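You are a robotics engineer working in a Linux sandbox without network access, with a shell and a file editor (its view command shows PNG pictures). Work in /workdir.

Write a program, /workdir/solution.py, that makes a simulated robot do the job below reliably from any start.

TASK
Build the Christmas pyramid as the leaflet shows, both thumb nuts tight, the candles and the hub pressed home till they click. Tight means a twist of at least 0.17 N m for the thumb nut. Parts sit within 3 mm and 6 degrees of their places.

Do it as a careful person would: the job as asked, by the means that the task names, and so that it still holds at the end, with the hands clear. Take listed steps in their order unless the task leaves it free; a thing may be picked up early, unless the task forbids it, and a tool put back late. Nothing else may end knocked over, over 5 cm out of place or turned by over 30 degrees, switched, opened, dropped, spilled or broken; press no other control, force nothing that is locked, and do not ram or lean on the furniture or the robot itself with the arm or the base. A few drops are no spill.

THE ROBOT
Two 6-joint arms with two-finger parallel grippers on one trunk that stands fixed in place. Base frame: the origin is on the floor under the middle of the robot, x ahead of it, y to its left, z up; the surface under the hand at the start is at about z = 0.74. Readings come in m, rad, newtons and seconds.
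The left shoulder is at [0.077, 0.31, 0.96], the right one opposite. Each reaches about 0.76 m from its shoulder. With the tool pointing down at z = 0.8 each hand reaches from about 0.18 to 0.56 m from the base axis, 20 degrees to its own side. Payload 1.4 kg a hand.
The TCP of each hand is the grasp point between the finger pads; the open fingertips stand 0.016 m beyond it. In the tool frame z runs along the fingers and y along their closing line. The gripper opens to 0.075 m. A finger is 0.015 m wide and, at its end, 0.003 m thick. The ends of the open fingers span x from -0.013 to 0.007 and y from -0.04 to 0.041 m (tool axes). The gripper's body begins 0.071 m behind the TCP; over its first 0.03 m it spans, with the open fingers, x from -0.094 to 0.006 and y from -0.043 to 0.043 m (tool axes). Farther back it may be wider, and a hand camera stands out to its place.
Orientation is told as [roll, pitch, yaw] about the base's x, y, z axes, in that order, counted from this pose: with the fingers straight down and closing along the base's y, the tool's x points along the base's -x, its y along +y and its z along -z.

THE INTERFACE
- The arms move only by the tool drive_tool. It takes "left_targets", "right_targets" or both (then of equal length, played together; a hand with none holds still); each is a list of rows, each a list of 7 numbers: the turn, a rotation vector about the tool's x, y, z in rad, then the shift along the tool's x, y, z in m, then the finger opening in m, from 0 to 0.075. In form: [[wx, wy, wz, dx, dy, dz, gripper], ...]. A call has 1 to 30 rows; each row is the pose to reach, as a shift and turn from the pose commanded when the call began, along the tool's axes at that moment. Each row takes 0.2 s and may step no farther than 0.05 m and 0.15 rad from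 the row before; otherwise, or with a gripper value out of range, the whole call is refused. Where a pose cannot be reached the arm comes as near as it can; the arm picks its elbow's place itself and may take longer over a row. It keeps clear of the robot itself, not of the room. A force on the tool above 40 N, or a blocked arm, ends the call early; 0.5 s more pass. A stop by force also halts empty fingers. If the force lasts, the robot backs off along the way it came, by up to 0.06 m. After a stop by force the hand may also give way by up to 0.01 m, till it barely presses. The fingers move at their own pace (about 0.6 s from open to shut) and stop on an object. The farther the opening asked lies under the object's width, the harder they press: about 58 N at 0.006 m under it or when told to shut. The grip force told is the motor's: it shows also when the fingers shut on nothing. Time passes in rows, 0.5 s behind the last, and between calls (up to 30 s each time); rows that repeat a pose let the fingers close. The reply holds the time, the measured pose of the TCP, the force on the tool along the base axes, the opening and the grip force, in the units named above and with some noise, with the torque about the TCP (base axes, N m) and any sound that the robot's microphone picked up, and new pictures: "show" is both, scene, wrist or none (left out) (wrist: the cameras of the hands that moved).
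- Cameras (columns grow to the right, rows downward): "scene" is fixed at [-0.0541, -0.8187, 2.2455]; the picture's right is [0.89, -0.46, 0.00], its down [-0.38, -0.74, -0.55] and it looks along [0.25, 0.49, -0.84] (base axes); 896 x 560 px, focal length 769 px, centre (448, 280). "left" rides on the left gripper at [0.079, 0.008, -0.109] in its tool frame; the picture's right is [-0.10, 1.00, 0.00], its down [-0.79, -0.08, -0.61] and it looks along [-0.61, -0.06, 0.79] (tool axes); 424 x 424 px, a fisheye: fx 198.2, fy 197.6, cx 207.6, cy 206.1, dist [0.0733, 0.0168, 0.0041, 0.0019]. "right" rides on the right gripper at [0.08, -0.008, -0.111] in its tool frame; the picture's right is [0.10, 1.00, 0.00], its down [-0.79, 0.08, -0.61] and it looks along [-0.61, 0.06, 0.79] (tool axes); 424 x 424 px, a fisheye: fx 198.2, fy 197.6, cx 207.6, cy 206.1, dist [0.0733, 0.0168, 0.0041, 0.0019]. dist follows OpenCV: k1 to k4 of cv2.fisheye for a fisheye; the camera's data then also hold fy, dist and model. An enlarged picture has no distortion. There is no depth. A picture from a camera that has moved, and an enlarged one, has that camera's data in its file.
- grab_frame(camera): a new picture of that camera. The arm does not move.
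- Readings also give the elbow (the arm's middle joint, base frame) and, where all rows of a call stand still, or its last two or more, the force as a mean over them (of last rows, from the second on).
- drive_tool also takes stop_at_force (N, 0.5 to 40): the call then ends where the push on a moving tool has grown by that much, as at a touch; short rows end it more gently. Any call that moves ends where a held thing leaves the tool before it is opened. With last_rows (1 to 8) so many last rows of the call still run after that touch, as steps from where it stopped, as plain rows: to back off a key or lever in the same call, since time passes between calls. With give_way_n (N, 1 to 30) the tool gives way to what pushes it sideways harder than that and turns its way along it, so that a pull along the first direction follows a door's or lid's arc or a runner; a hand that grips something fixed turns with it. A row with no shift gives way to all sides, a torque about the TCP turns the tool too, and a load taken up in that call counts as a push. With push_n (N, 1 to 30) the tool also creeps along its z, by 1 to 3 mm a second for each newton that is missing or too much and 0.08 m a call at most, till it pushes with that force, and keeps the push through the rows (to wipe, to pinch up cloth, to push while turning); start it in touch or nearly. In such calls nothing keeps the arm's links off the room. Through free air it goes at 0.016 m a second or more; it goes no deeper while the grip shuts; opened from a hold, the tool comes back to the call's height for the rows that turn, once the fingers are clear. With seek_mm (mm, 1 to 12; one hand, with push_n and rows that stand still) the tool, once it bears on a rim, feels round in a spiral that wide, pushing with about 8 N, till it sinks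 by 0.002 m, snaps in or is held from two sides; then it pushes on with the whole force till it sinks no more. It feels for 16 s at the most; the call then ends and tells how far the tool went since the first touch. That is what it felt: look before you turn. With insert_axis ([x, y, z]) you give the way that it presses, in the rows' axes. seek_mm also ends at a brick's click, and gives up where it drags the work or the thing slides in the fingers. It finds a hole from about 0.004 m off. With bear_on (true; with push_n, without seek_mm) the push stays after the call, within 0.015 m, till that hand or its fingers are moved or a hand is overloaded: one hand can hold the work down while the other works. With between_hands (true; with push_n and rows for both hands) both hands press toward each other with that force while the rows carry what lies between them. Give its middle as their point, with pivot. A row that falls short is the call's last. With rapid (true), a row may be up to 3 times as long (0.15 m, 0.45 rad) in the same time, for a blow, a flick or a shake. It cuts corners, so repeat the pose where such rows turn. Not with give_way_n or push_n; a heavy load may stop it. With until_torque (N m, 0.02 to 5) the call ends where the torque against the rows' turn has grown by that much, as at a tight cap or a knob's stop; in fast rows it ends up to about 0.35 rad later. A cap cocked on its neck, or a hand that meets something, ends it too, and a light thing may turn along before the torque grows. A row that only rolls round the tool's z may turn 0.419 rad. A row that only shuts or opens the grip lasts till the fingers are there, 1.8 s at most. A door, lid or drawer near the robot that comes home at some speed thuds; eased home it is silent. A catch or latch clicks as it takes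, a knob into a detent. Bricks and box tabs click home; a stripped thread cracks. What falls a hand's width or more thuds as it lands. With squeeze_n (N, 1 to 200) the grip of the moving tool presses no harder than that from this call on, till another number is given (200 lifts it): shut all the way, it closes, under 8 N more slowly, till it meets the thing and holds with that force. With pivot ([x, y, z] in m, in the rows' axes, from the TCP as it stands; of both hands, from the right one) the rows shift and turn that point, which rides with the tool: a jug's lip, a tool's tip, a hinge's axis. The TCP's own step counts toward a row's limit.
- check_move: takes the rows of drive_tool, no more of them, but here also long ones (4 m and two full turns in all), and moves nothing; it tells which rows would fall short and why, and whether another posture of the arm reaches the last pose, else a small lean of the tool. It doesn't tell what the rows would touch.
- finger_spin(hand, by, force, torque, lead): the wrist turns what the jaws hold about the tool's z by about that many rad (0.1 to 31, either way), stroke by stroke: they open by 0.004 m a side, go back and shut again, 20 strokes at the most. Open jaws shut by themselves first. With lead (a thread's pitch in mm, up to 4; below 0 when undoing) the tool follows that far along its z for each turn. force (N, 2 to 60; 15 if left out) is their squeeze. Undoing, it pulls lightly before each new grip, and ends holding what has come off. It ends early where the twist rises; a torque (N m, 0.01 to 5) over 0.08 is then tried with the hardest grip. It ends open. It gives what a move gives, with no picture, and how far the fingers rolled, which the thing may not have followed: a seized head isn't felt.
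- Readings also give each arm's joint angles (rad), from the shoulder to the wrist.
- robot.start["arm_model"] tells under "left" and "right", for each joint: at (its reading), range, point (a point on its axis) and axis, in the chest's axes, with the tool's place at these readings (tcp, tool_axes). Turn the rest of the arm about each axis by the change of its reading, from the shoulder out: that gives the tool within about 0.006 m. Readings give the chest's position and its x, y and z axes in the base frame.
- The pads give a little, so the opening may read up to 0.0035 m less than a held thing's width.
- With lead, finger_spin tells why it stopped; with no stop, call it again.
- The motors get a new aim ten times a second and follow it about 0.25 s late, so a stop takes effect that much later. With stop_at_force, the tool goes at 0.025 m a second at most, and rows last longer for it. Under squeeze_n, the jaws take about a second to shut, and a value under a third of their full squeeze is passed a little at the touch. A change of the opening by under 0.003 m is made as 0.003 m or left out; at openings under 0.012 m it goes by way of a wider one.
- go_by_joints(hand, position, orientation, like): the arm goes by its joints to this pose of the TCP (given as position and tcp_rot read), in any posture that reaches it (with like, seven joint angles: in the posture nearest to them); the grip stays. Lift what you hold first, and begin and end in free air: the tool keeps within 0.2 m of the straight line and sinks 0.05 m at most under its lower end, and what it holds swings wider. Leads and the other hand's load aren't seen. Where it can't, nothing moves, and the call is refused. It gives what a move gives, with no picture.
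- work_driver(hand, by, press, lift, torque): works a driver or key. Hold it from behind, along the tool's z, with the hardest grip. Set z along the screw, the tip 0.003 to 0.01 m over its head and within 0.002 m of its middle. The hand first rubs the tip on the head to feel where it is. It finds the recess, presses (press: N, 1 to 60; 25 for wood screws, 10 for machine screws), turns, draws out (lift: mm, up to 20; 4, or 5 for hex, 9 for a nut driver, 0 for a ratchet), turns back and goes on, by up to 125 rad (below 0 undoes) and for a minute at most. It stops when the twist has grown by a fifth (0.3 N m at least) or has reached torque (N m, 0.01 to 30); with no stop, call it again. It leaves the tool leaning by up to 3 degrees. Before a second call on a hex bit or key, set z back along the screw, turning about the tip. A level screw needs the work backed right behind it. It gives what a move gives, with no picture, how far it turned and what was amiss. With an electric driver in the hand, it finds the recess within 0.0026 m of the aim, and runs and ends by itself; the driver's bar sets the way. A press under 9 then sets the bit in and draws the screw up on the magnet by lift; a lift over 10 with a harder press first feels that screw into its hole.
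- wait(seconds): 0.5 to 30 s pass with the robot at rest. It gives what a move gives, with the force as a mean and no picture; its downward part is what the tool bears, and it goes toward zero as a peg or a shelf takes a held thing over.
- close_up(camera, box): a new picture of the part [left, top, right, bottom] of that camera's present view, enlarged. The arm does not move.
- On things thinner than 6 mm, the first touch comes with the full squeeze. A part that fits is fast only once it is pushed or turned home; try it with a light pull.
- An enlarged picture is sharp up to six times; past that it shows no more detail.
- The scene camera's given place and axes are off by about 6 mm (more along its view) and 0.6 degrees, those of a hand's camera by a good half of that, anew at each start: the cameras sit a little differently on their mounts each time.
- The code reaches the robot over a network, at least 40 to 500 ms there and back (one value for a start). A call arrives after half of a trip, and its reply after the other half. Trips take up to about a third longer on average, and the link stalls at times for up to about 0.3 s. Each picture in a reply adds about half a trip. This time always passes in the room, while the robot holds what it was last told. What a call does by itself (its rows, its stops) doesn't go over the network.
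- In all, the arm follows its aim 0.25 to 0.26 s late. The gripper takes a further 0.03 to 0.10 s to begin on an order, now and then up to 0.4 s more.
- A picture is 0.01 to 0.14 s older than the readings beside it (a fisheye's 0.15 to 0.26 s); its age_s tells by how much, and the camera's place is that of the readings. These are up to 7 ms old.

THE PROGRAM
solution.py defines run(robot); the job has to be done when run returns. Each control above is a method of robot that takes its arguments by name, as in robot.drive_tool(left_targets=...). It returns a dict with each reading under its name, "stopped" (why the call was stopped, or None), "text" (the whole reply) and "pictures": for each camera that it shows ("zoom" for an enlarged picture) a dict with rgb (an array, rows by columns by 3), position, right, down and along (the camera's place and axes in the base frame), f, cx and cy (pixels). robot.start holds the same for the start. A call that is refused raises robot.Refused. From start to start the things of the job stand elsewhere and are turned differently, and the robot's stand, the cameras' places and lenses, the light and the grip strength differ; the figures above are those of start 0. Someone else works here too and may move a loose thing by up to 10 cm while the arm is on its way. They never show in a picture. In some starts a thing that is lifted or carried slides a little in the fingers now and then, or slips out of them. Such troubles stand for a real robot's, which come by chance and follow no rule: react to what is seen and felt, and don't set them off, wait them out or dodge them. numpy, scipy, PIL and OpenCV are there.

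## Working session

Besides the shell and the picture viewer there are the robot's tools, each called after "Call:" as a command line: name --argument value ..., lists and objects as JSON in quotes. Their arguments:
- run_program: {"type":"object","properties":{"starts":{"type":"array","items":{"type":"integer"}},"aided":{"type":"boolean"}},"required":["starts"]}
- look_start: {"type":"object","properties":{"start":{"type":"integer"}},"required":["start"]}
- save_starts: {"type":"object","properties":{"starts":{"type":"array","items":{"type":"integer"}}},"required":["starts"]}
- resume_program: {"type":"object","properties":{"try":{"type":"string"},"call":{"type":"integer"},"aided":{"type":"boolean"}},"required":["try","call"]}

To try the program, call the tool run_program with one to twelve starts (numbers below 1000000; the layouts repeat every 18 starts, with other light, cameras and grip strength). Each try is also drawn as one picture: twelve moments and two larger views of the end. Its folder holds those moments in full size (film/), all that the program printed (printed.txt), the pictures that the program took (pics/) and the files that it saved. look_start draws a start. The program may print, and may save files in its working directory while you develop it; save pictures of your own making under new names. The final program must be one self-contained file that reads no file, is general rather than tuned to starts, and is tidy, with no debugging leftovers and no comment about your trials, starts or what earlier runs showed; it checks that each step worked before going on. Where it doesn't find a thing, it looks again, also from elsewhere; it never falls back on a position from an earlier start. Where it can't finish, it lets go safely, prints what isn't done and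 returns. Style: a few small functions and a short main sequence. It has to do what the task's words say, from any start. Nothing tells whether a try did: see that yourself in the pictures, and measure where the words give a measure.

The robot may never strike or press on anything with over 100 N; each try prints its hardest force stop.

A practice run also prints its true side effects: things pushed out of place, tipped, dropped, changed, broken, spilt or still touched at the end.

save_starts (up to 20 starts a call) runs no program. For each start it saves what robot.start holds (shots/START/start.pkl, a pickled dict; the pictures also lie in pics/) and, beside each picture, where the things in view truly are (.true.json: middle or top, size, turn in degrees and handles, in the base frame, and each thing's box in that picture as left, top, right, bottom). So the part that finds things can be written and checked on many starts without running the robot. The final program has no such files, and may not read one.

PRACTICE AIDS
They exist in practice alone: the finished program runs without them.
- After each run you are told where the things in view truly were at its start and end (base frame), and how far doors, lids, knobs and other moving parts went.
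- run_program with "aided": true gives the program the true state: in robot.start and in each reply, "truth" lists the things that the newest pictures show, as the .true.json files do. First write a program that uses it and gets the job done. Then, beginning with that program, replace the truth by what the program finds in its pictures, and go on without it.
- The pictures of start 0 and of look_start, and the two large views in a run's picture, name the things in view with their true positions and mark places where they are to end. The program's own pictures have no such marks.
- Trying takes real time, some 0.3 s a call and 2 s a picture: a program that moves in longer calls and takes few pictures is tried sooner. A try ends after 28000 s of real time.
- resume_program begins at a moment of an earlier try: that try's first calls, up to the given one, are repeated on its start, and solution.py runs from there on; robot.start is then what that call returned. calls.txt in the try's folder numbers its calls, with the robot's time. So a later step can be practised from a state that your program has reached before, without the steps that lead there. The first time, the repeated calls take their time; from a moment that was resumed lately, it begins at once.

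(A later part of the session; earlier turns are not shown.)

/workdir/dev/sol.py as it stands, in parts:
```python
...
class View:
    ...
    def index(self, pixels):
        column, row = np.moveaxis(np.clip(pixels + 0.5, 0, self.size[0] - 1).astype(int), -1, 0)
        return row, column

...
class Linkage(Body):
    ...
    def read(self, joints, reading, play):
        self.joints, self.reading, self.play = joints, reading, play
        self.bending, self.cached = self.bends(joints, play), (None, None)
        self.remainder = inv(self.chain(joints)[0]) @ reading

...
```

```bash
cd /workdir/runs; awk '$1>=1744 && $1<=2000' 033_start42/dev.log | grep -v -E "miss|drive [lr] [0-9]+  at.*F \[-?[0-9]\.[0-9], -?[0-9]\.[0-9], -?[0-9]\.[0-9]\] w 20|travel" | cut -c1-200 | head -120
```

```text
1744   drive r 9  at [343.3  70.8 934.8] aim-at [ -1.32  -1.48 -15.53] F [1.0, 1.8, 8.6] w 8.2 38.6  stops so far: 1
1744 PECK vane 11 [-0.53  3.34 -0.1 ]
1744 TROUBLE the vane does not go in
1744   drive r 2 {'squeeze_n': 40} at [343.7  70.6 936.1] aim-at [-0.13  0.58  0.22] F [-0.8, -0.5, 0.6] w 8.2 38.9  stops so far: 1
1746   drive r 7  at [343.8  69.5 963.8] aim-at [-0.91  0.65 12.2 ] F [0.5, -0.5, -2.4] w 8.2 39.2  stops so far: 1
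1746 SET DOWN vane 1 [-0.97  0.26 -0.   -0.26 -0.97 -0.   -0.    0.    1.    0.47 -0.41  0.75]
1753   drive r 28  at [ 466.3 -407.7  813.9] aim-at [-1.54  0.01 -5.51] F [-0.1, 0.3, 2.0] w 8.2 38.7  stops so far: 1
1755   drive r 9  at [ 465.2 -407.5  772.9] aim-at [-2.    0.47 -5.26] F [0.7, -0.6, 2.5] w 8.2 39.1  stops so far: 1
1757   drive r 2  at [ 465.6 -407.6  773.6] aim-at [ 0.75 -0.15  0.76] F [-1.6, 0.5, -1.2] w 17.2 0.0  stops so far: 1
1759   drive r 7  at [ 449.6 -403.4  805.4] aim-at [-2.75  0.88  4.24] F [3.3, -1.5, -2.1] w 17.2 0.0  stops so far: 1
1762   drive r 13  at [ 262.5 -421.5  988.5] aim-at [-0.04  0.07  4.99] F [-0.3, 0.3, -1.8] w 17.2 0.0  stops so far: 1
1765   drive l 11  at [300.9 249.4 986.5] aim-at [ 2.07 -0.16 -0.15] F [-2.9, 1.3, -2.3] w 19.6 0.0  stops so far: 1
1769   drive l 17  at [383.6 200.8 977. ] aim-at [ 1.42 -0.06 -1.12] F [-3.1, 0.5, -1.1] w 19.6 0.1  stops so far: 1
1774   drive l 17  at [442.5 241.1 988. ] aim-at [ 4.49 -0.14 -1.57] F [-5.1, -0.9, -2.6] w 19.6 0.1  stops so far: 1
1779   drive l 18  at [499.2 240.  977.7] aim-at [ 1.96 -3.2  -5.93] F [-2.2, 0.9, 0.5] w 19.6 0.1  stops so far: 1
1783   drive l 15  at [392.6  58.5 978.7] aim-at [ 0.31 -0.1  -2.33] F [0.8, -0.4, 0.3] w 19.6 0.0  stops so far: 1
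1788   drive l 14  at [331.  230.7 977.7] aim-at [-0.59  0.37  0.85] F [3.1, -1.8, 1.5] w 19.6 0.0  stops so far: 1
1793   drive l 22  at [260.2 418.5 988.3] aim-at [-2.08 -2.58  0.49] F [3.0, 1.2, 0.4] w 19.6 0.1  stops so far: 1
1825 ACCEPT False base 0.61 [373.64  70.78 802.96] [ 0.02 -0.01  1.  ] 0.61/1
1825 place base [315.36  76.48 743.35] [0.22 0.22 0.18 0.15] 0.50/0 0.49/0 0.52/0 0.61/0
1825 place base [435.23  71.98 745.05] [0.04 0.16 0.14 0.17] 0.50/0 0.51/0 0.51/0 0.61/0
1825 place base [355.24   8.53 749.02] [0.16 0.15 0.19 0.12] 0.51/0 0.61/0 0.61/0 0.50/0
1825 place base [417.72  21.13 755.06] [0.1  0.09 0.12 0.04] 0.50/0 0.52/0 0.61/0 0.52/0
1825 place base [351.48 118.24 755.06] [ 0.15  0.02 -0.03 -0.18] 0.51/0 0.61/0 0.50/0 0.18/0
1825 place base [413.54 127.07 741.07] [0.2  0.25 0.12 0.01] 0.51/0 0.50/0 0.52/0 0.61/0
1825 place base [466.24 310.43 754.92] [-0.61 -0.54 -0.58 -0.51] 0.20/0 0.20/0 0.21/0 0.19/0
1825 ACCEPT False base 0.61 [373.64  70.78 802.96] [ 0.02 -0.01  1.  ] 0.20/0 0.20/0 0.21/0 0.19/0
1825 ACCEPT False base 0.61 [373.64  70.78 802.96] [ 0.02 -0.01  1.  ] 0.20/0 0.20/0 0.21/0 0.19/0
1825 ACCEPT False base 0.61 [373.64  70.78 802.96] [ 0.02 -0.01  1.  ] 0.20/0 0.20/0 0.21/0 0.19/0
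1825 ACCEPT False base 0.61 [373.64  70.78 802.96] [ 0.02 -0.01  1.  ] 0.20/0 0.20/0 0.21/0 0.19/0
1825 ACCEPT False base 0.61 [373.64  70.78 802.96] [ 0.02 -0.01  1.  ] 0.20/0 0.20/0 0.21/0 0.19/0
1825 ACCEPT False base 0.61 [373.64  70.78 802.96] [ 0.02 -0.01  1.  ] 0.20/0 0.20/0 0.21/0 0.19/0
1825 ACCEPT False base 0.21 [373.64  70.78 802.96] [ 0.02 -0.01  1.  ] 0.20/0 0.20/0 0.21/0 0.19/0
1825 ACCEPT True board 0.85 [ 453.86 -140.    747.23] [ 0.01 -0.    1.  ] 0.85/0
1825 ACCEPT True board 0.86 [495.54 354.05 747.97] [ 0.01 -0.    1.  ] 0.86/0
1825 ACCEPT True leaflet 0.79 [815.77 121.52 870.46] [ 0.04 -0.    1.  ] 0.79/2
1825 recheck turntable 0.65 [0.79 0.69 0.62 0.63 0.39 0.62 0.75 0.65]
1825 recheck hub 0.77 [0.81 0.82 0.74 0.76 0.76 0.8  0.65 0.8 ]
1825 recheck column 0.59 [0.5  0.47 0.49 0.67 0.78 0.66 0.54 0.43]
1825 recheck column 0.59 [0.52 0.63 0.51 0.69 0.76 0.69 0.   0.8 ]
1825 recheck bar 0.64 [0.72 0.69 0.8  0.58 0.64 0.6  0.57 0.65]
1825 recheck nut 0.50 [0.39 0.   0.73 0.   0.75 0.71 0.   0.79]
1825 recheck nut 0.75 [0.85 0.84 0.48 0.86 0.82 0.86 0.77 0.85]
1825 recheck vane 0.79 [0.8  0.85 0.73 0.83 0.78 0.81 0.72 0.82]
1825 ACCEPT True vane 0.67 [ 477.26 -195.16  762.45] [ 0.05 -0.    1.  ] 0.72/4 0.69/1
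1825 ACCEPT True vane 0.72 [ 410.55 -187.76  762.15] [-0. -0.  1.] 0.75/11 0.74/0
1825 recheck vane 0.78 [0.85 0.81 0.84 0.78 0.83 0.69 0.8  0.67]
1825 ACCEPT True vane 0.78 [ 433.15 -400.4   746.33] [-0.3  -0.45  0.84] 0.83/33 0.64/1
1825 ACCEPT True vane 0.72 [353.49 -77.92 762.16] [ 0. -0.  1.] 0.74/0 0.75/0
1825 recheck candle 0.59 [0.63 0.6  0.75 0.   0.62 0.58 0.55 0.62]
1825 recheck candle 0.58 [0.   0.62 0.   0.   0.62 0.64 0.   0.53]
1840   drive l 12  at [303.  231.2 986.3] aim-at [ 0.21 -3.21  0.57] F [-1.3, 1.4, -1.6] w 19.6 0.1  stops so far: 1
1845   drive l 17  at [384.4 182.9 977.5] aim-at [ 5.32 -0.53 -1.29] F [-3.4, 1.1, -2.3] w 19.6 0.1  stops so far: 1
1850   drive l 17  at [442.9 224.1 989.2] aim-at [ 1.41  0.22 -2.31] F [-4.9, 1.0, -1.4] w 19.6 0.0  stops so far: 1
1854   drive l 18  at [501.1 222.9 979.8] aim-at [ 0.61 -3.07 -3.6 ] F [-6.4, 2.0, -2.4] w 19.6 0.1  stops so far: 1
1859   drive l 15  at [394.3  41.1 977. ] aim-at [-0.46  0.05  5.94] F [6.9, -3.9, 2.1] w 19.6 0.1  stops so far: 1
1863   drive l 15  at [331.5 215.7 978. ] aim-at [-1.19  3.08  2.52] F [0.7, -0.7, 0.9] w 19.6 0.0  stops so far: 1
1869   drive l 22  at [261.  421.3 987.9] aim-at [-1.62 -0.14  0.47] F [0.1, 0.1, -0.6] w 19.6 0.0  stops so far: 1
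1901 place base [431.83  71.68 748.8 ] [0.09 0.05 0.08 0.11] 0.50/0 0.51/0 0.48/0 0.50/0
1901 place base [318.51  84.37 744.65] [0.18 0.04 0.11 0.06] 0.59/0 0.48/0 0.50/0 0.50/0
1901 place base [356.48   7.32 751.55] [0.15 0.09 0.11 0.16] 0.46/0 0.48/0 0.59/0 0.48/0
1901 place base [418.16  17.62 755.05] [0.19 0.18 0.11 0.27] 0.48/0 0.49/0 0.60/0 0.49/0
1901 place base [352.85 119.07 755.03] [0.07 0.15 0.13 0.07] 0.17/0 0.18/0 0.17/0 0.13/0
1901 place base [314.51  33.9  755.48] [0.13 0.13 0.08 0.12] 0.50/0 0.59/0 0.47/0 0.50/0
1901 place base [418.62 126.   742.58] [-0.01  0.03  0.07  0.12] 0.60/0 0.60/0 0.50/0 0.51/0
1901 place base [453.63 325.23 752.29] [-0.94 -0.94 -0.86 -0.96] 0.11/0 0.19/0 0.14/0 0.22/0
1901 ACCEPT False base 0.60 [377.08  71.76 802.15] [ 0.02 -0.01  1.  ] 0.11/0 0.19/0 0.14/0 0.22/0
1901 ACCEPT False base 0.60 [377.08  71.76 802.15] [ 0.02 -0.01  1.  ] 0.11/0 0.19/0 0.14/0 0.22/0
1901 ACCEPT False base 0.59 [377.08  71.76 802.15] [ 0.02 -0.01  1.  ] 0.11/0 0.19/0 0.14/0 0.22/0
1901 ACCEPT False base 0.59 [377.08  71.76 802.15] [ 0.02 -0.01  1.  ] 0.11/0 0.19/0 0.14/0 0.22/0
1901 ACCEPT False base 0.59 [377.08  71.76 802.15] [ 0.02 -0.01  1.  ] 0.11/0 0.19/0 0.14/0 0.22/0
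1901 ACCEPT False base 0.51 [377.08  71.76 802.15] [ 0.02 -0.01  1.  ] 0.11/0 0.19/0 0.14/0 0.22/0
1901 ACCEPT False base 0.22 [377.08  71.76 802.15] [ 0.02 -0.01  1.  ] 0.11/0 0.19/0 0.14/0 0.22/0
1901 ACCEPT False base 0.18 [377.08  71.76 802.15] [ 0.02 -0.01  1.  ] 0.11/0 0.19/0 0.14/0 0.22/0
1901 ACCEPT True board 0.82 [ 454.13 -138.66  747.29] [ 0.01 -0.    1.  ] 0.82/0
1901 ACCEPT True board 0.87 [494.92 351.54 747.91] [ 0.01 -0.    1.  ] 0.87/1
1901 ACCEPT True leaflet 0.78 [815.74 121.22 869.95] [ 0.04 -0.    1.  ] 0.78/2
1901 recheck turntable 0.66 [0.77 0.64 0.66 0.69 0.64 0.6  0.66 0.61]
1901 recheck hub 0.78 [0.83 0.81 0.78 0.79 0.71 0.79 0.75 0.78]
1901 recheck column 0.59 [0.47 0.39 0.57 0.66 0.81 0.66 0.51 0.51]
1901 recheck column 0.61 [0.51 0.69 0.68 0.45 0.72 0.   0.49 0.63]
1901 recheck bar 0.70 [0.72 0.69 0.8  0.8  0.67 0.57 0.73 0.66]
1901 recheck nut 0.60 [0.72 0.   0.62 0.   0.61 0.74 0.71 0.  ]
1901 recheck nut 0.83 [0.83 0.86 0.85 0.86 0.82 0.9  0.84 0.81]
1901 recheck vane 0.79 [0.84 0.83 0.73 0.83 0.74 0.8  0.74 0.72]
1901 ACCEPT True vane 0.66 [ 477.28 -194.28  762.52] [ 0.09 -0.01  1.  ] 0.71/4 0.68/0
1901 ACCEPT True vane 0.68 [ 410.72 -186.77  762.23] [-0.01  0.    1.  ] 0.69/10 0.71/0
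1901 recheck vane 0.76 [0.78 0.8  0.82 0.67 0.85 0.83 0.83 0.64]
1901 ACCEPT True vane 0.63 [ 433.36 -400.95  746.43] [-0.28 -0.46  0.84] 0.68/33 0.52/3
1901 ACCEPT True vane 0.76 [353.24 -77.2  762.17] [ 0.01 -0.    1.  ] 0.78/1 0.78/0
1901 recheck candle 0.62 [0.66 0.6  0.8  0.81 0.64 0.57 0.55 0.63]
1901 recheck candle 0.55 [0.   0.76 0.61 0.17 0.   0.65 0.43 0.62]
1901 SAVED call 1168 recovered
1901 TROUBLE a base is not found
1914   drive l 11  at [319.7 278.2 986.7] aim-at [ 1.35 -3.15  0.12] F [-4.7, 1.0, -2.7] w 19.6 0.1  stops so far: 1
1918   drive l 17  at [403.  230.2 976.9] aim-at [ 3.61  0.19 -0.67] F [-3.7, 0.6, -1.1] w 19.6 0.1  stops so far: 1
1923   drive l 17  at [460.3 271.2 988.6] aim-at [ 1.47  0.27 -1.6 ] F [-2.2, -0.2, -0.7] w 19.6 0.1  stops so far: 1
1928   drive l 18  at [519.1 270.3 980.7] aim-at [ 0.45 -3.58 -4.11] F [-3.8, 0.9, -1.3] w 19.6 0.0  stops so far: 1
1933   drive l 15  at [410.7  88.8 978.4] aim-at [ 0.12 -0.28  4.55] F [4.6, -2.2, 1.3] w 19.6 0.0  stops so far: 1
1937   drive l 14  at [349.  260.6 977.7] aim-at [-3.62  0.78  2.62] F [4.6, -2.0, 1.9] w 19.6 0.1  stops so far: 1
1942   drive l 20  at [260.7 418.6 987.8] aim-at [-1.73  2.23  0.71] F [3.9, 1.2, 1.3] w 19.6 0.0  stops so far: 1
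1975 place base [318.58  78.5  741.6 ] [ 0.09 -0.12  0.06  0.08] 0.20/0 0.16/0 0.17/0 0.17/0
1975 place base [355.21   7.95 753.04] [0.17 0.18 0.14 0.09] 0.54/0 0.49/0 0.63/0 0.52/0
1975 place base [442.01  72.06 741.92] [ 0.03  0.01  0.03 -0.04] 0.63/0 0.52/0 0.50/0 0.52/0
1975 place base [425.29  23.36 747.96] [0.1  0.1  0.13 0.05] 0.50/0 0.63/0 0.53/0 0.62/0
1975 place base [355.38 118.91 753.5 ] [0.11 0.04 0.12 0.14] 0.48/0 0.63/0 0.63/0 0.53/0
1975 place base [426.58 118.7  752.3 ] [ 0.09  0.08  0.01 -0.03] 0.53/0 0.49/0 0.52/0 0.63/0
1975 place base [433.42 286.69 752.59] [-1.24 -1.18 -1.24 -1.19] 0.16/0 0.18/0 0.19/0 0.20/0
1975 ACCEPT True base 0.63 [373.94  73.09 802.03] [0. 0. 1.] 0.16/0 0.18/0 0.19/0 0.20/0
1975 ACCEPT True board 0.85 [ 453.   -139.47  746.03] [ 0.01 -0.    1.  ] 0.85/0
1975 ACCEPT True board 0.87 [493.84 350.85 747.61] [ 0.01 -0.    1.  ] 0.87/1
1975 ACCEPT True leaflet 0.78 [813.16 120.37 870.78] [0.03 0.   1.  ] 0.78/2
1975 recheck turntable 0.70 [0.85 0.63 0.73 0.63 0.8  0.65 0.66 0.67]
1975 recheck hub 0.77 [0.82 0.83 0.73 0.79 0.78 0.76 0.64 0.8 ]
1975 recheck column 0.67 [0.54 0.73 0.75 0.56 0.41 0.64 0.72 0.68]
1975 recheck column 0.38 [0.66 0.18 0.33 0.64 0.38 0.65 0.27 0.66]
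1975 recheck bar 0.68 [0.72 0.7  0.84 0.56 0.65 0.6  0.77 0.63]
1975 recheck nut 0.71 [0.78 0.   0.77 0.   0.83 0.72 0.81 0.  ]
1975 recheck nut 0.81 [0.84 0.81 0.87 0.9  0.82 0.79 0.78 0.82]
1975 recheck vane 0.80 [0.82 0.85 0.76 0.79 0.77 0.84 0.68 0.83]
```

View /workdir/runs/033_start42/film.png

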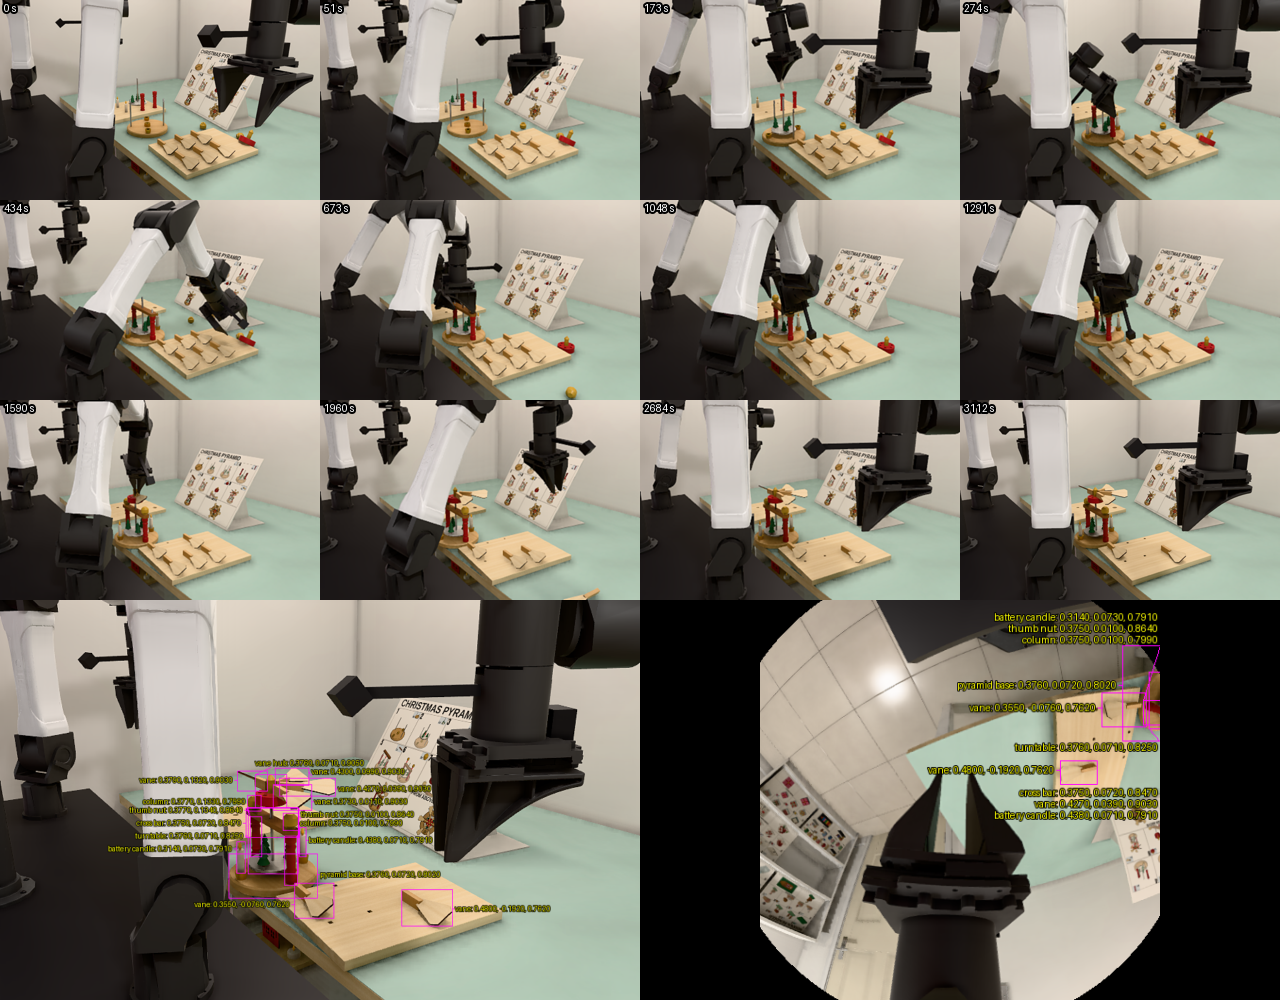

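```bash
cd /workdir/runs; for s in 42 44 45 49 50 43 37; do echo == $s; grep "ACCEPT True board" 033_start$s/dev.log | awk '{print $1,$6,$7,$8,$9}' | paste - - | head -8; done; cat 033_start42/printed.txt | head -20; ls 033_start42 | grep -v -E "jpg|pkl"
```

```text
== 42
75 [ 496.51 -133.87 747.84]	75 [492.93 351. 747.93] [
424 [ 497.49 -135.69 748.03]	424 [493.77 351.12 747.45] [
541 [ 452.7 -140.75 748.05]	541 [493.69 351.6 747.31] [
982 [ 453.94 -140.55 747.09]	982 [495.12 350.37 747.59] [
1432 [ 453.44 -139.07 747.55]	1432 [493.33 350.97 748.39] [
1552 [ 453.05 -139.07 747.18]	1552 [494.01 351.29 748.55] [
1825 [ 453.86 -140. 747.23]	1825 [495.54 354.05 747.97] [
1901 [ 454.13 -138.66 747.29]	1901 [494.92 351.54 747.91] [
== 44
86 [ 435.86 -250.62 747.91]	86 [451.77 253.92 748.04] [0.
405 [ 432.55 -250.93 747.23]	405 [451.07 253.04 747.45] [0.
1308 [ 433.06 -251.74 747.06]	1308 [452.63 252.8 747.49] [0.
1726 [ 431.83 -250.71 746.45]	1726 [451.85 253.65 746.88] [0.
1840 [ 432.47 -250.93 746.23]	1840 [452.15 253.25 747.08] [0.01
1958 [ 432.21 -251.62 746.54]	1958 [451.42 252.52 747.13] [0.01
2075 [ 432.21 -251.85 746.43]	2075 [451.35 252.61 746.58] [0.01
== 45
68 [ 458.68 -161.9 748.09]	68 [454.49 319.26 748.16] [0.
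314 [ 457.82 -163.39 747.83]	314 [455.61 320.17 746.93] [
421 [ 457.89 -162.15 747.16]	421 [455.76 319.45 747.14] [
842 [ 457.02 -161.59 747.15]	842 [455.86 319.73 748.15] [
== 49
82 [ 406.25 -323.72 748.67]	82 [385.49 153.69 748.22] [0.
285 [ 404.42 -325.01 747.56]	285 [383.8 152.85 747.67] [0.
900 [ 404. -325.01 746.88]	900 [384.18 152.95 747.74] [0.
1307 [ 403.9 -325.43 746.74]	1307 [382.71 156.72 748.91] [0.
1639 [ 404.28 -325.67 746.78]	1639 [383.52 152.09 747.78] [0.
1742 [ 404.05 -326.69 747.45]	1742 [383.74 151.62 747.76] [0.01
2050 [ 404.25 -327.18 747.31]	2050 [384.03 150.71 747.55] [0.01
2162 [ 404.52 -326.4 746.91]	2162 [383.61 151.55 747.45] [0.01
== 50
84 [ 493.89 -211.88 748.1	84 [502.85 260.69 748.03] [0.
765 [ 494.77 -213.79 748.1	765 [501.9 259.08 747.62] [0.
1231 [ 495.45 -214.6 747.79]	1231 [503.44 259.74 746.73] [
== 43
84 [ 514.34 -223.55 747.92]	84 [522. 254.7 748.29] [0.
810 [ 514.13 -223.38 747.33]	810 [521.67 255.1 747.91] [0.01
898 [ 513.91 -223.97 747.59]	898 [521.51 254.99 747.63] [0.01
1374 [ 513.95 -224.05 747.16]	1374 [523.19 254.54 747.82] [0.01
== 37
89 [ 464.41 -224.96 747.95]	89 [485.59 258.4 748.11] [0.
1578 [ 466.34 -224.37 746.9	1578 [486.84 257.01 747.58] [0.
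Setback: the nut is not seen where it should be.
Setback: the nut is not seen where it should be.
Setback: the right hand was stopped: stopped in row 1 (left hand): the held thing left the tool; the commanded pose is now the measured one.
Setback: the left hand was stopped: stopped in row 1 (right hand): the held thing left the tool; the commanded pose is now the measured one.
Setback: the right hand was stopped: stopped in row 11 (right hand): the arm was blocked; the commanded pose is now the measured one.
Setback: the right hand was stopped: out of reach.
Setback: the vane does not go in.
Setback: a base is not found.
Setback: the right hand was stopped: out of reach.
Setback: the right hand was stopped: out of reach.
Setback: a base is not found.
Setback: a base is not found.
Setback: a base is not found.
Setback: a base is not found.
Setback: a base is not found.
Setback: a base is not found.
Not done: base, vane
calls.txt
dev.log
film
film.png
pics
printed.txt
solution.py
```

```bash
cd /workdir/runs; awk '$1>=449 && $1<=490' 033_start42/dev.log | grep -v miss | cut -c1-200 | head -30; awk '$1>=541 && $1<=625' 033_start42/dev.log | grep -E "ACCEPT.*nut|plan|HAND|SET|PECK|LEFT|in hand" | cut -c1-200
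```

```text
449   drive r 19  at [ 651.3 -137.1  800.7] aim-at [ -2.58  -0.65 -10.97] F [0.8, 0.2, 2.2] w 36.8 0.1 
449 see v065 nut 0.67/142 s2.2 d2.6/1.6
451   drive r 6  at [ 659.5 -135.1  779.1] aim-at [-2.28 -1.13 -7.22] F [-14.9, -5.6, 1.1] w 36.8 0.0 
451 see v066 nut 0.62/142 s1.2 d0.9/1.1
453   drive r 5  at [ 664.9 -134.1  766.1] aim-at [-19.88  -7.03 -34.81] F [8.4, 2.4, 5.6] w 36.8 0.1 
453 grasp error (3.1 2.0 -1.0 mm | -0.3 0.4 -0.3 deg)
454   drive r 2 {'squeeze_n': 40} at [ 665.  -134.5  766.8] aim-at [-3.38 -0.7  -5.69] F [6.5, 3.0, 1.1] w 27.2 37.6 
456   drive r 7  at [ 651.2 -140.4  766.5] aim-at [-18.27  -3.95 -20.02] F [11.7, 3.7, 0.3] w 27.2 37.3 
456 see v067 nut 0.38/104 s2.5 d1.5/2.8
456 TROUBLE the nut is not seen where it should be
457   drive r 2 {'squeeze_n': 40} at [ 652.8 -140.1  767.1] aim-at [-5.92 -1.72 -6.6 ] F [1.8, 0.2, 1.1] w 27.2 37.1 
459   drive r 7  at [ 643.2 -142.9  771.3] aim-at [-19.05  -6.08 -17.36] F [10.2, 2.6, 1.9] w 27.2 37.6 
459 SET DOWN nut 0.1 [-0.6  -0.18  0.78 -0.78  0.35 -0.52 -0.18 -0.92 -0.35  0.43 -0.37  0.76]
459 travel right 5 [-11.14   4.  ]
466   drive r 34  at [ 448.3 -372.2  825.1] aim-at [-14.2   -1.02 -28.63] F [-3.8, 0.6, 1.7] w 27.2 37.4 
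468   drive r 34  at [ 436.2 -371.8  803.4] aim-at [-2.1  -1.42 -6.93] F [0.1, 1.1, 1.9] w 27.2 36.8 
470   drive r 9  at [ 436.2 -368.8  762.3] aim-at [-2.72  2.13 -5.83] F [-2.4, 0.1, 3.1] w 27.2 37.3 
471   drive r 2  at [ 435.3 -369.6  762.8] aim-at [-0.32  0.98 -0.97] F [-1.7, -0.3, 0.0] w 34.0 0.0 
473   drive r 7  at [ 437.7 -354.5  789.9] aim-at [5.05 2.72 9.11] F [0.3, 0.6, -2.7] w 34.0 0.0 
473 travel right 0 [4. 4.]
477   drive r 17  at [ 263.3 -422.1  986.8] aim-at [-3.34  2.96  1.34] F [3.3, -0.3, 0.6] w 34.0 0.0 
477 travel left 0 [4. 4.]
480   drive l 12  at [286.6 231.6 986.7] aim-at [1.21 0.85 0.32] F [-1.3, 0.4, -1.1] w 21.4 0.1 
480 travel left 0 [4. 4.]
485   drive l 17  at [367.9 185.1 978.1] aim-at [ 4.85  2.17 -2.03] F [-3.3, 0.9, -0.9] w 21.4 0.1 
485 travel left 0 [4. 4.]
490   drive l 17  at [429.5 223.8 988.6] aim-at [ 3.12 -0.43 -2.34] F [-2.3, -0.8, -0.4] w 21.4 0.1 
490 travel left 0 [4. 4.]
541 ACCEPT True nut 0.75 [636.34  76.52 752.64] [-0.02 -0.   -1.  ] 0.80/179 0.73/3
541 ACCEPT True nut 0.68 [ 429.14 -375.63  752.67] [0.02 0.01 1.  ] 0.65/119 0.70/1
563 ACCEPT True nut 0.73 [634.34  76.46 752.52] [ 0. -0. -1.] 0.39/125 0.43/90 0.39/55 0.49/126 0.46/90 0.48/45 0.47/124 0.49/90 0.51/55 0.45/135 0.46/90 0.47/45 0.73/180 0.44/0 0.39/135 0.49/90 0.46/
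563 plan nut left 3.34 (-1.7 -6.5 1.3 mm | -27.4 -21.0 -102.3 deg) True
578 in hand (2.6 -0.0 0.6 mm | -0.2 0.7 -0.5 deg)
578 HAND OVER (-2.8 0.0 23.6 mm | 0.0 165.0 0.0 deg)
599 in hand (2.3 0.0 -0.2 mm | -1.0 0.3 -0.2 deg)
620 PECK nut 0 [-1.33 -1.51 -6.24]
623 LEFT nut (-1.4 0.1 0.7 mm | 0.3 0.0 -0.4 deg) True False
```

```bash
cd /workdir/runs; python3 - <<'E'
import glob,re
n=0
for f in sorted(glob.glob('033_start*/dev.log')):
    L=open(f).read().split('\n')
    for i,l in enumerate(L):
        w=l.split()
        if len(w)>2 and w[1]=='travel':
            n+=1
            g=[float(x) for x in re.findall(r'-?\d+\.\d*',l[l.index('['):])]
            if min(g)<-1 or int(w[3])>20:
                prev=[x for x in L[max(0,i-12):i] if not x.split()[1] in('drive','miss','see')]
                print(f[9:11],l,'|',prev[-1][:70] if prev else '')
print(n)
E
```

```text
37 1058 travel right 19 [-4.8  4. ] | 1049 travel left 9 [0.09 4.  ]
37 1495 travel left 74 [0.63 4.  ] | 1482 travel left 2 [4. 4.]
38 1219 travel right 33 [4. 4.] | 1219 plan vane right 1.44 (-0.0 0.0 -19.5 mm | 0.0 0.0 0.0 deg) True
39 1003 travel left 0 [-2.19  4.  ] | 1001 plan hub right 0.69 (-2.8 -2.8 38.9 mm | -58.0 140.0 15.5 deg) 
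39 1012 travel right 37 [-4.27  4.  ] | 1003 travel left 0 [-2.19  4.  ]
42 440 travel right 1 [ 4.   -1.01] | 440 plan nut right 26.06 (11.0 -0.6 7.8 mm | -66.4 -39.8 96.9 deg) Tru
42 459 travel right 5 [-11.14   4.  ] | 459 SET DOWN nut 0.1 [-0.6  -0.18  0.78 -0.78  0.35 -0.52 -0.18 -0.92 
42 1304 travel left 1 [-2.05  4.  ] | 1302 plan hub right 0.95 (4.0 4.0 37.7 mm | 140.8 58.3 -58.3 deg) 
42 1309 travel right 16 [-4.51  4.  ] | 1304 travel left 1 [-2.05  4.  ]
43 150 travel left 25 [4. 4.] | 150 put turntable [-0.62  0.6  -0.5   0.7   0.72 -0.    0.36 -0.35 -0.
44 1217 travel left 4 [ 4.   -6.34] | 1211 travel right 0 [4. 4.]
44 1227 travel left 3 [-4.28  4.  ] | 1226 TROUBLE the left hand was stopped: out of reach
44 2082 travel right 23 [4. 4.] | 2075 travel right 0 [4. 4.]
45 1141 travel right 26 [-4.68  4.  ] | 1132 travel left 9 [0. 4.]
45 1326 travel right 35 [4. 4.] | 1326 rotor 17.833263470521846
45 1336 travel right 61 [1.27 2.  ] | 1326 travel right 35 [4. 4.]
45 1356 travel left 48 [ 4.  -2.2] | 1350 travel right 0 [0.91 4.  ]
45 1376 travel left 49 [1.71 4.  ] | 1376 put vane [-0.77  0.59 -0.24  0.61  0.8  -0.01  0.19 -0.15 -0.97]
45 1437 travel right 34 [ 4.   -4.91] | 1432 travel left 0 [4. 4.]
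45 1446 travel right 36 [-3.92  4.  ] | 1437 travel right 34 [ 4.   -4.91]
49 1820 travel right 43 [4. 4.] | 1820 rotor -0.1624408598127194
52 1164 travel left 0 [-2.32  4.  ] | 1162 plan hub right 0.95 (-4.9 -2.8 37.7 mm | -35.2 131.2 14.6 deg) 
52 1172 travel right 17 [-4.7  4. ] | 1164 travel left 0 [-2.32  4.  ]
53 297 travel left 2 [-1.03  4.  ] | 297 plan bar left 1.05 (3.9 -0.0 14.5 mm | -178.5 0.0 23.5 deg) 
53 1091 travel left 2 [-1.52  4.  ] | 1090 plan hub right 1.25 (-1.8 -6.7 36.0 mm | -76.5 99.7 44.2 deg) 
53 1098 travel right 57 [-4.44  4.  ] | 1091 travel left 2 [-1.52  4.  ]
1919
```

```bash
cd /workdir/dev; cat p01_maths.py; sed -n 95,194p p05_vision.py
```

```text
"""Builds the Christmas pyramid with two arms and their hand cameras.

Every part has a small solid model. Its edges are matched to the pictures in one
Kalman filter, which also learns how far the soft arms are from their readings.
"""
import os
os.environ.setdefault('OPENBLAS_NUM_THREADS', '1')
from contextlib import suppress
from functools import cache, cached_property
from itertools import islice, product
import cv2
import numpy as np
from numpy import cos, degrees, pi, radians, sin
from numpy.linalg import inv, norm
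from scipy.linalg import block_diag
from scipy.spatial import ConvexHull, cKDTree
from scipy.spatial.transform import Rotation

cv2.setNumThreads(1)
MM = 1e-3
X, Y, Z = np.eye(3)
TABLE = 0.74
BOARD_TOP = TABLE + 16 * MM
RANDOM = np.random.default_rng(0)


class Trouble(Exception):
    """A step did not work."""


# ---------------------------------------------------------------- poses

def first(option):
    return option[0]


def unit(v):
    v = np.asarray(v, float)
    return v / np.maximum(norm(v, axis=-1, keepdims=True), 1e-12)


def frame(rot=None, at=(0, 0, 0)):
    pose = np.eye(4)
    if rot is not None:
        pose[:3, :3] = rot
    pose[:3, 3] = at
    return pose


def rotation(vector):
    return cv2.Rodrigues(np.array(vector, float))[0]


def rotvec(pose):
    return Rotation.from_matrix(pose[:3, :3]).as_rotvec()


def twist_of(pose):
    return np.r_[rotvec(pose), pose[:3, 3]]


def turn(vector, about=(0, 0, 0)):
    rot = rotation(vector)
    return frame(rot, about - rot @ np.asarray(about, float))


def shift(vector):
    return frame(None, vector)


def apply(pose, points):
    return np.asarray(points, float) @ pose[:3, :3].T + pose[:3, 3]


def swing(a, b):
    """The smallest rotation vector that takes direction a to direction b."""
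    axis = np.cross(a, b)
    angle = np.arctan2(norm(axis), np.dot(a, b))
    return unit(axis if norm(axis) > 1e-9 else np.cross(a, (0.6, 0.8, 0.1))) * angle


def angle_between(a, b):
    return np.arccos(np.clip(np.dot(unit(a), unit(b)), -1, 1))


def bearing(vector):
    return np.arctan2(vector[1], vector[0])


def adjoint(pose):
    """Maps a small turn and shift in a frame's own axes to a twist about the origin."""
    rot, out = pose[:3, :3], np.zeros((6, 6))
    out[:3, :3] = out[3:, 3:] = rot
    out[3:, :3] = np.cross(pose[:3, 3], rot.T).T
    return out


def blend(a, b, share):
    return frame(a[:3, :3] @ rotation(share * rotvec(inv(a) @ b)), a[:3, 3] + share * (b - a)[:3, 3])


def stride(a, b, length, angle):
    """How many steps of a given length and angle lie between two poses."""
    return max(norm((b - a)[:3, 3]) / length, norm(rotvec(inv(a) @ b)) / angle)


def spread(turns, shifts):
    """Six standard deviations, from degrees and millimetres."""
    return np.r_[radians(turns) * np.ones(3), MM * np.ones(3) * shifts]
        points = apply(local, shape.points[keep])
        pixels = view.project(points)
        seen = np.flatnonzero(view.holds(pixels) & (points[:, 2] > 0.02))
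        gap = np.clip(np.ptp(pixels[seen], axis=0).max() / 35, 2, 8) if len(seen) else 1
        seen = seen[np.unique(np.round(pixels[seen] / gap) @ (1, 4096), return_index=True)[1]]
        keep, points, pixels = keep[seen], points[seen], pixels[seen]
        hole = shape.is_hole[keep]
        slope = np.stack([view.project(points + 1e-5 * axis) - pixels for axis in local[:3, :3].T], -1) / 1e-5
        along = np.einsum('nij,nj->ni', slope, shape.tangents[keep])
        normal = unit(along[:, ::-1] * (1, -1))
        gain = np.einsum('ni,nij->nj', normal, slope)
        outward = shape.other[keep] + shape.one[keep] * ~hole[:, None]
        sign = np.where(np.einsum('nj,nj->n', gain, outward) < 0, -1, 1)[:, None]
        normal, gain, scale = normal * sign, gain * sign, norm(gain, axis=1)
        reach, behind, number = cast(solids, eye[:3, 3], view.rays(pixels + 1.5 * normal) @ eye[:3, :3].T)
        depth, paint = shape.cast(apply(inv(local), (0, 0, 0)), view.rays(pixels - 1.5 * normal) @ local[:3, :3])
        inside = np.where(np.isfinite(depth) & ~hole, paint, shape.material[keep])
        slack = 0.5 * MM + np.where(rim[keep], 1.5, 7) / scale
        ok = ((reach > norm(points, axis=1) - slack) | (number < 0)) & (norm(along, axis=1) > 0.25 * scale)
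        self.index, self.pixels, self.normal, self.scale = keep[ok], pixels[ok], normal[ok], scale[ok]
        self.inside, self.outside = inside[ok], np.where(hole, DARK, behind)[ok]
        self.rows = np.c_[np.cross(shape.points[self.index], gain[ok]), gain[ok]]
        self.sight = apply(inv(local), (0, 0, 0)) - shape.middle

    def edges(self, reach):
        """Where edges cross each normal within reach, in pixels, and how well they suit the outline."""
        steps, side = np.arange(-reach - 2, reach + 3), self.normal[:, None, ::-1] * (1, -1)
        line = self.pixels[:, None] + steps[:, None] * self.normal[:, None]
        rgb = sum(self.view.colours(line + k * side) for k in (-1.2, 0, 1.2)) / 3
        tone = tone_of(rgb) - self.view.white
        rise = norm(rgb[:, 2:] - rgb[:, :-2], axis=-1)
        before, here, after = rise[:, :-2], rise[:, 1:-1], rise[:, 2:]
        peak = (here >= after) & (here > before)
        place = steps[2:-2] + peak * 0.5 * (before - after) / np.minimum(before - 2 * here + after, -1e-6)
        jump = norm((tone[:, 3:-1] - tone[:, 1:-3]) * (0.45, 1, 1), axis=-1)
        inside, outside = likeness(tone[:, :-4], self.inside[:, None]), likeness(tone[:, 4:], self.outside[:, None])
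        return place, peak * np.clip((jump - 0.012) / 0.1, 0, 1) * (0.08 + inside) * (0.25 + 0.75 * outside)


def best_step(rows, strength, mean, cov, blur):
    """Samples the motions that the belief allows for the one that puts most points on edges."""
    values, vectors = np.linalg.eigh(cov)
    root = vectors * np.sqrt(np.maximum(values, 0))
    moves, reach = (rows @ root).astype('f4'), strength.shape[1] // 2
    starts = (rows @ mean + reach + 0.5).astype('f4')
    centre, width, lines = np.zeros(len(mean)), np.eye(len(mean)), np.arange(len(rows)) * (2 * reach + 1)
    for sigma in np.geomspace(max(blur, 1.3), 1.3, 5):
        near = cv2.GaussianBlur(strength.astype('f4'), (0, 1), sigma, borderType=cv2.BORDER_CONSTANT)
        merit = np.log(0.06 + near * (2.5 * sigma)).ravel() * min(1, 60 / len(rows))
        tries = centre + RANDOM.standard_normal((500, len(mean))) @ width.T
        places = np.clip(starts + tries.astype('f4') @ moves.T, 0, 2 * reach).astype(int)
        score = merit[lines + places].sum(1) - 0.5 * np.square(tries).sum(1)
        best = tries[np.argsort(-score)[:25]]
        centre = (best.mean(0) + best[0]) / 2
        width = np.linalg.cholesky(0.85 * np.cov(best.T) + 0.15 * width @ width.T + 1e-9 * np.eye(len(mean)))
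    return mean + root @ best[0]


class Fit:
    """The change of the estimates that lays a part's outline on the edges in a view."""

    def __init__(self, world, part, view):
        self.belief, self.part, self.before = world.belief, part, world.belief.estimates()
        self.change, self.expected = np.zeros(len(self.belief.cov)), 0
        for stage in range(5):
            self.outline, self.share, self.count = Outline(view, part.shape, part.pose, world.solids(view)), 0.0, 0
            self.expected = self.expected or len(self.outline.rows)
            if len(self.outline.rows) < 10 or self.improve(0.4 ** stage) < 0.7 + 0.3 * stage:
                break
        self.belief.step(self.before, 0 * self.change)

    def improve(self, trust):
        outline, rows = self.outline, self.outline.rows
        self.link = self.part.link(outline.view.camera)
        shared = self.belief.cov @ self.link.T
        cov, mean = self.link @ shared, -self.link @ self.change
        doubt = trust * np.sqrt(np.mean(np.sum(rows @ cov * rows, axis=1)))
        place, strength = outline.edges(int(np.clip(4 * doubt, 5, 70)))
        step = best_step(rows, strength, mean * (trust == 1), cov * trust ** 2, doubt / 2) if doubt > 1.2 else 0 * mean
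        noise = (0.5 ** 2 + (0.08 * MM * outline.scale) ** 2) * max(1, len(rows) / 30)
        for sigma in (2.2, 1.6, 1.2, 1.0, 1.0):
            match = strength * np.exp(-0.5 * np.square((place - (rows @ step)[:, None]) / sigma))
            total = match.sum(1)
            weight, offset = total / (total + 0.03), (match * place).sum(1) / (total + 1e-9)
            self.information = rows.T * (weight / noise) @ rows
            self.pull = rows.T @ (weight / noise * offset) - self.information @ mean
            gain = np.linalg.solve(np.eye(6) + self.information @ cov, self.pull)
            step = mean + cov @ gain
        self.change = shared @ gain
        self.belief.step(self.before, self.change)
        plain = np.where(outline.inside == outline.outside, 0.3, 1)
        self.share, self.count = np.average(total / (total + 0.06), weights=plain), len(rows)
        self.surprise = np.sqrt(max(gain @ cov @ gain, 0))  #DEV
        return np.sqrt(np.mean(np.square(rows @ step)))

    def keep(self):
        """The models' sizes are not exact, so the distance from the camera counts for less."""
        depth = np.r_[0, 0, 0, self.outline.sight * 0.13 * MM / self.part.shape.radius]
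        soften = inv(np.eye(6) + self.information @ (np.diag(spread(0.08, 0.08) ** 2) + np.outer(depth, depth)))
        self.belief.absorb(self.before, self.link, soften @ self.information, soften @ self.pull)
```

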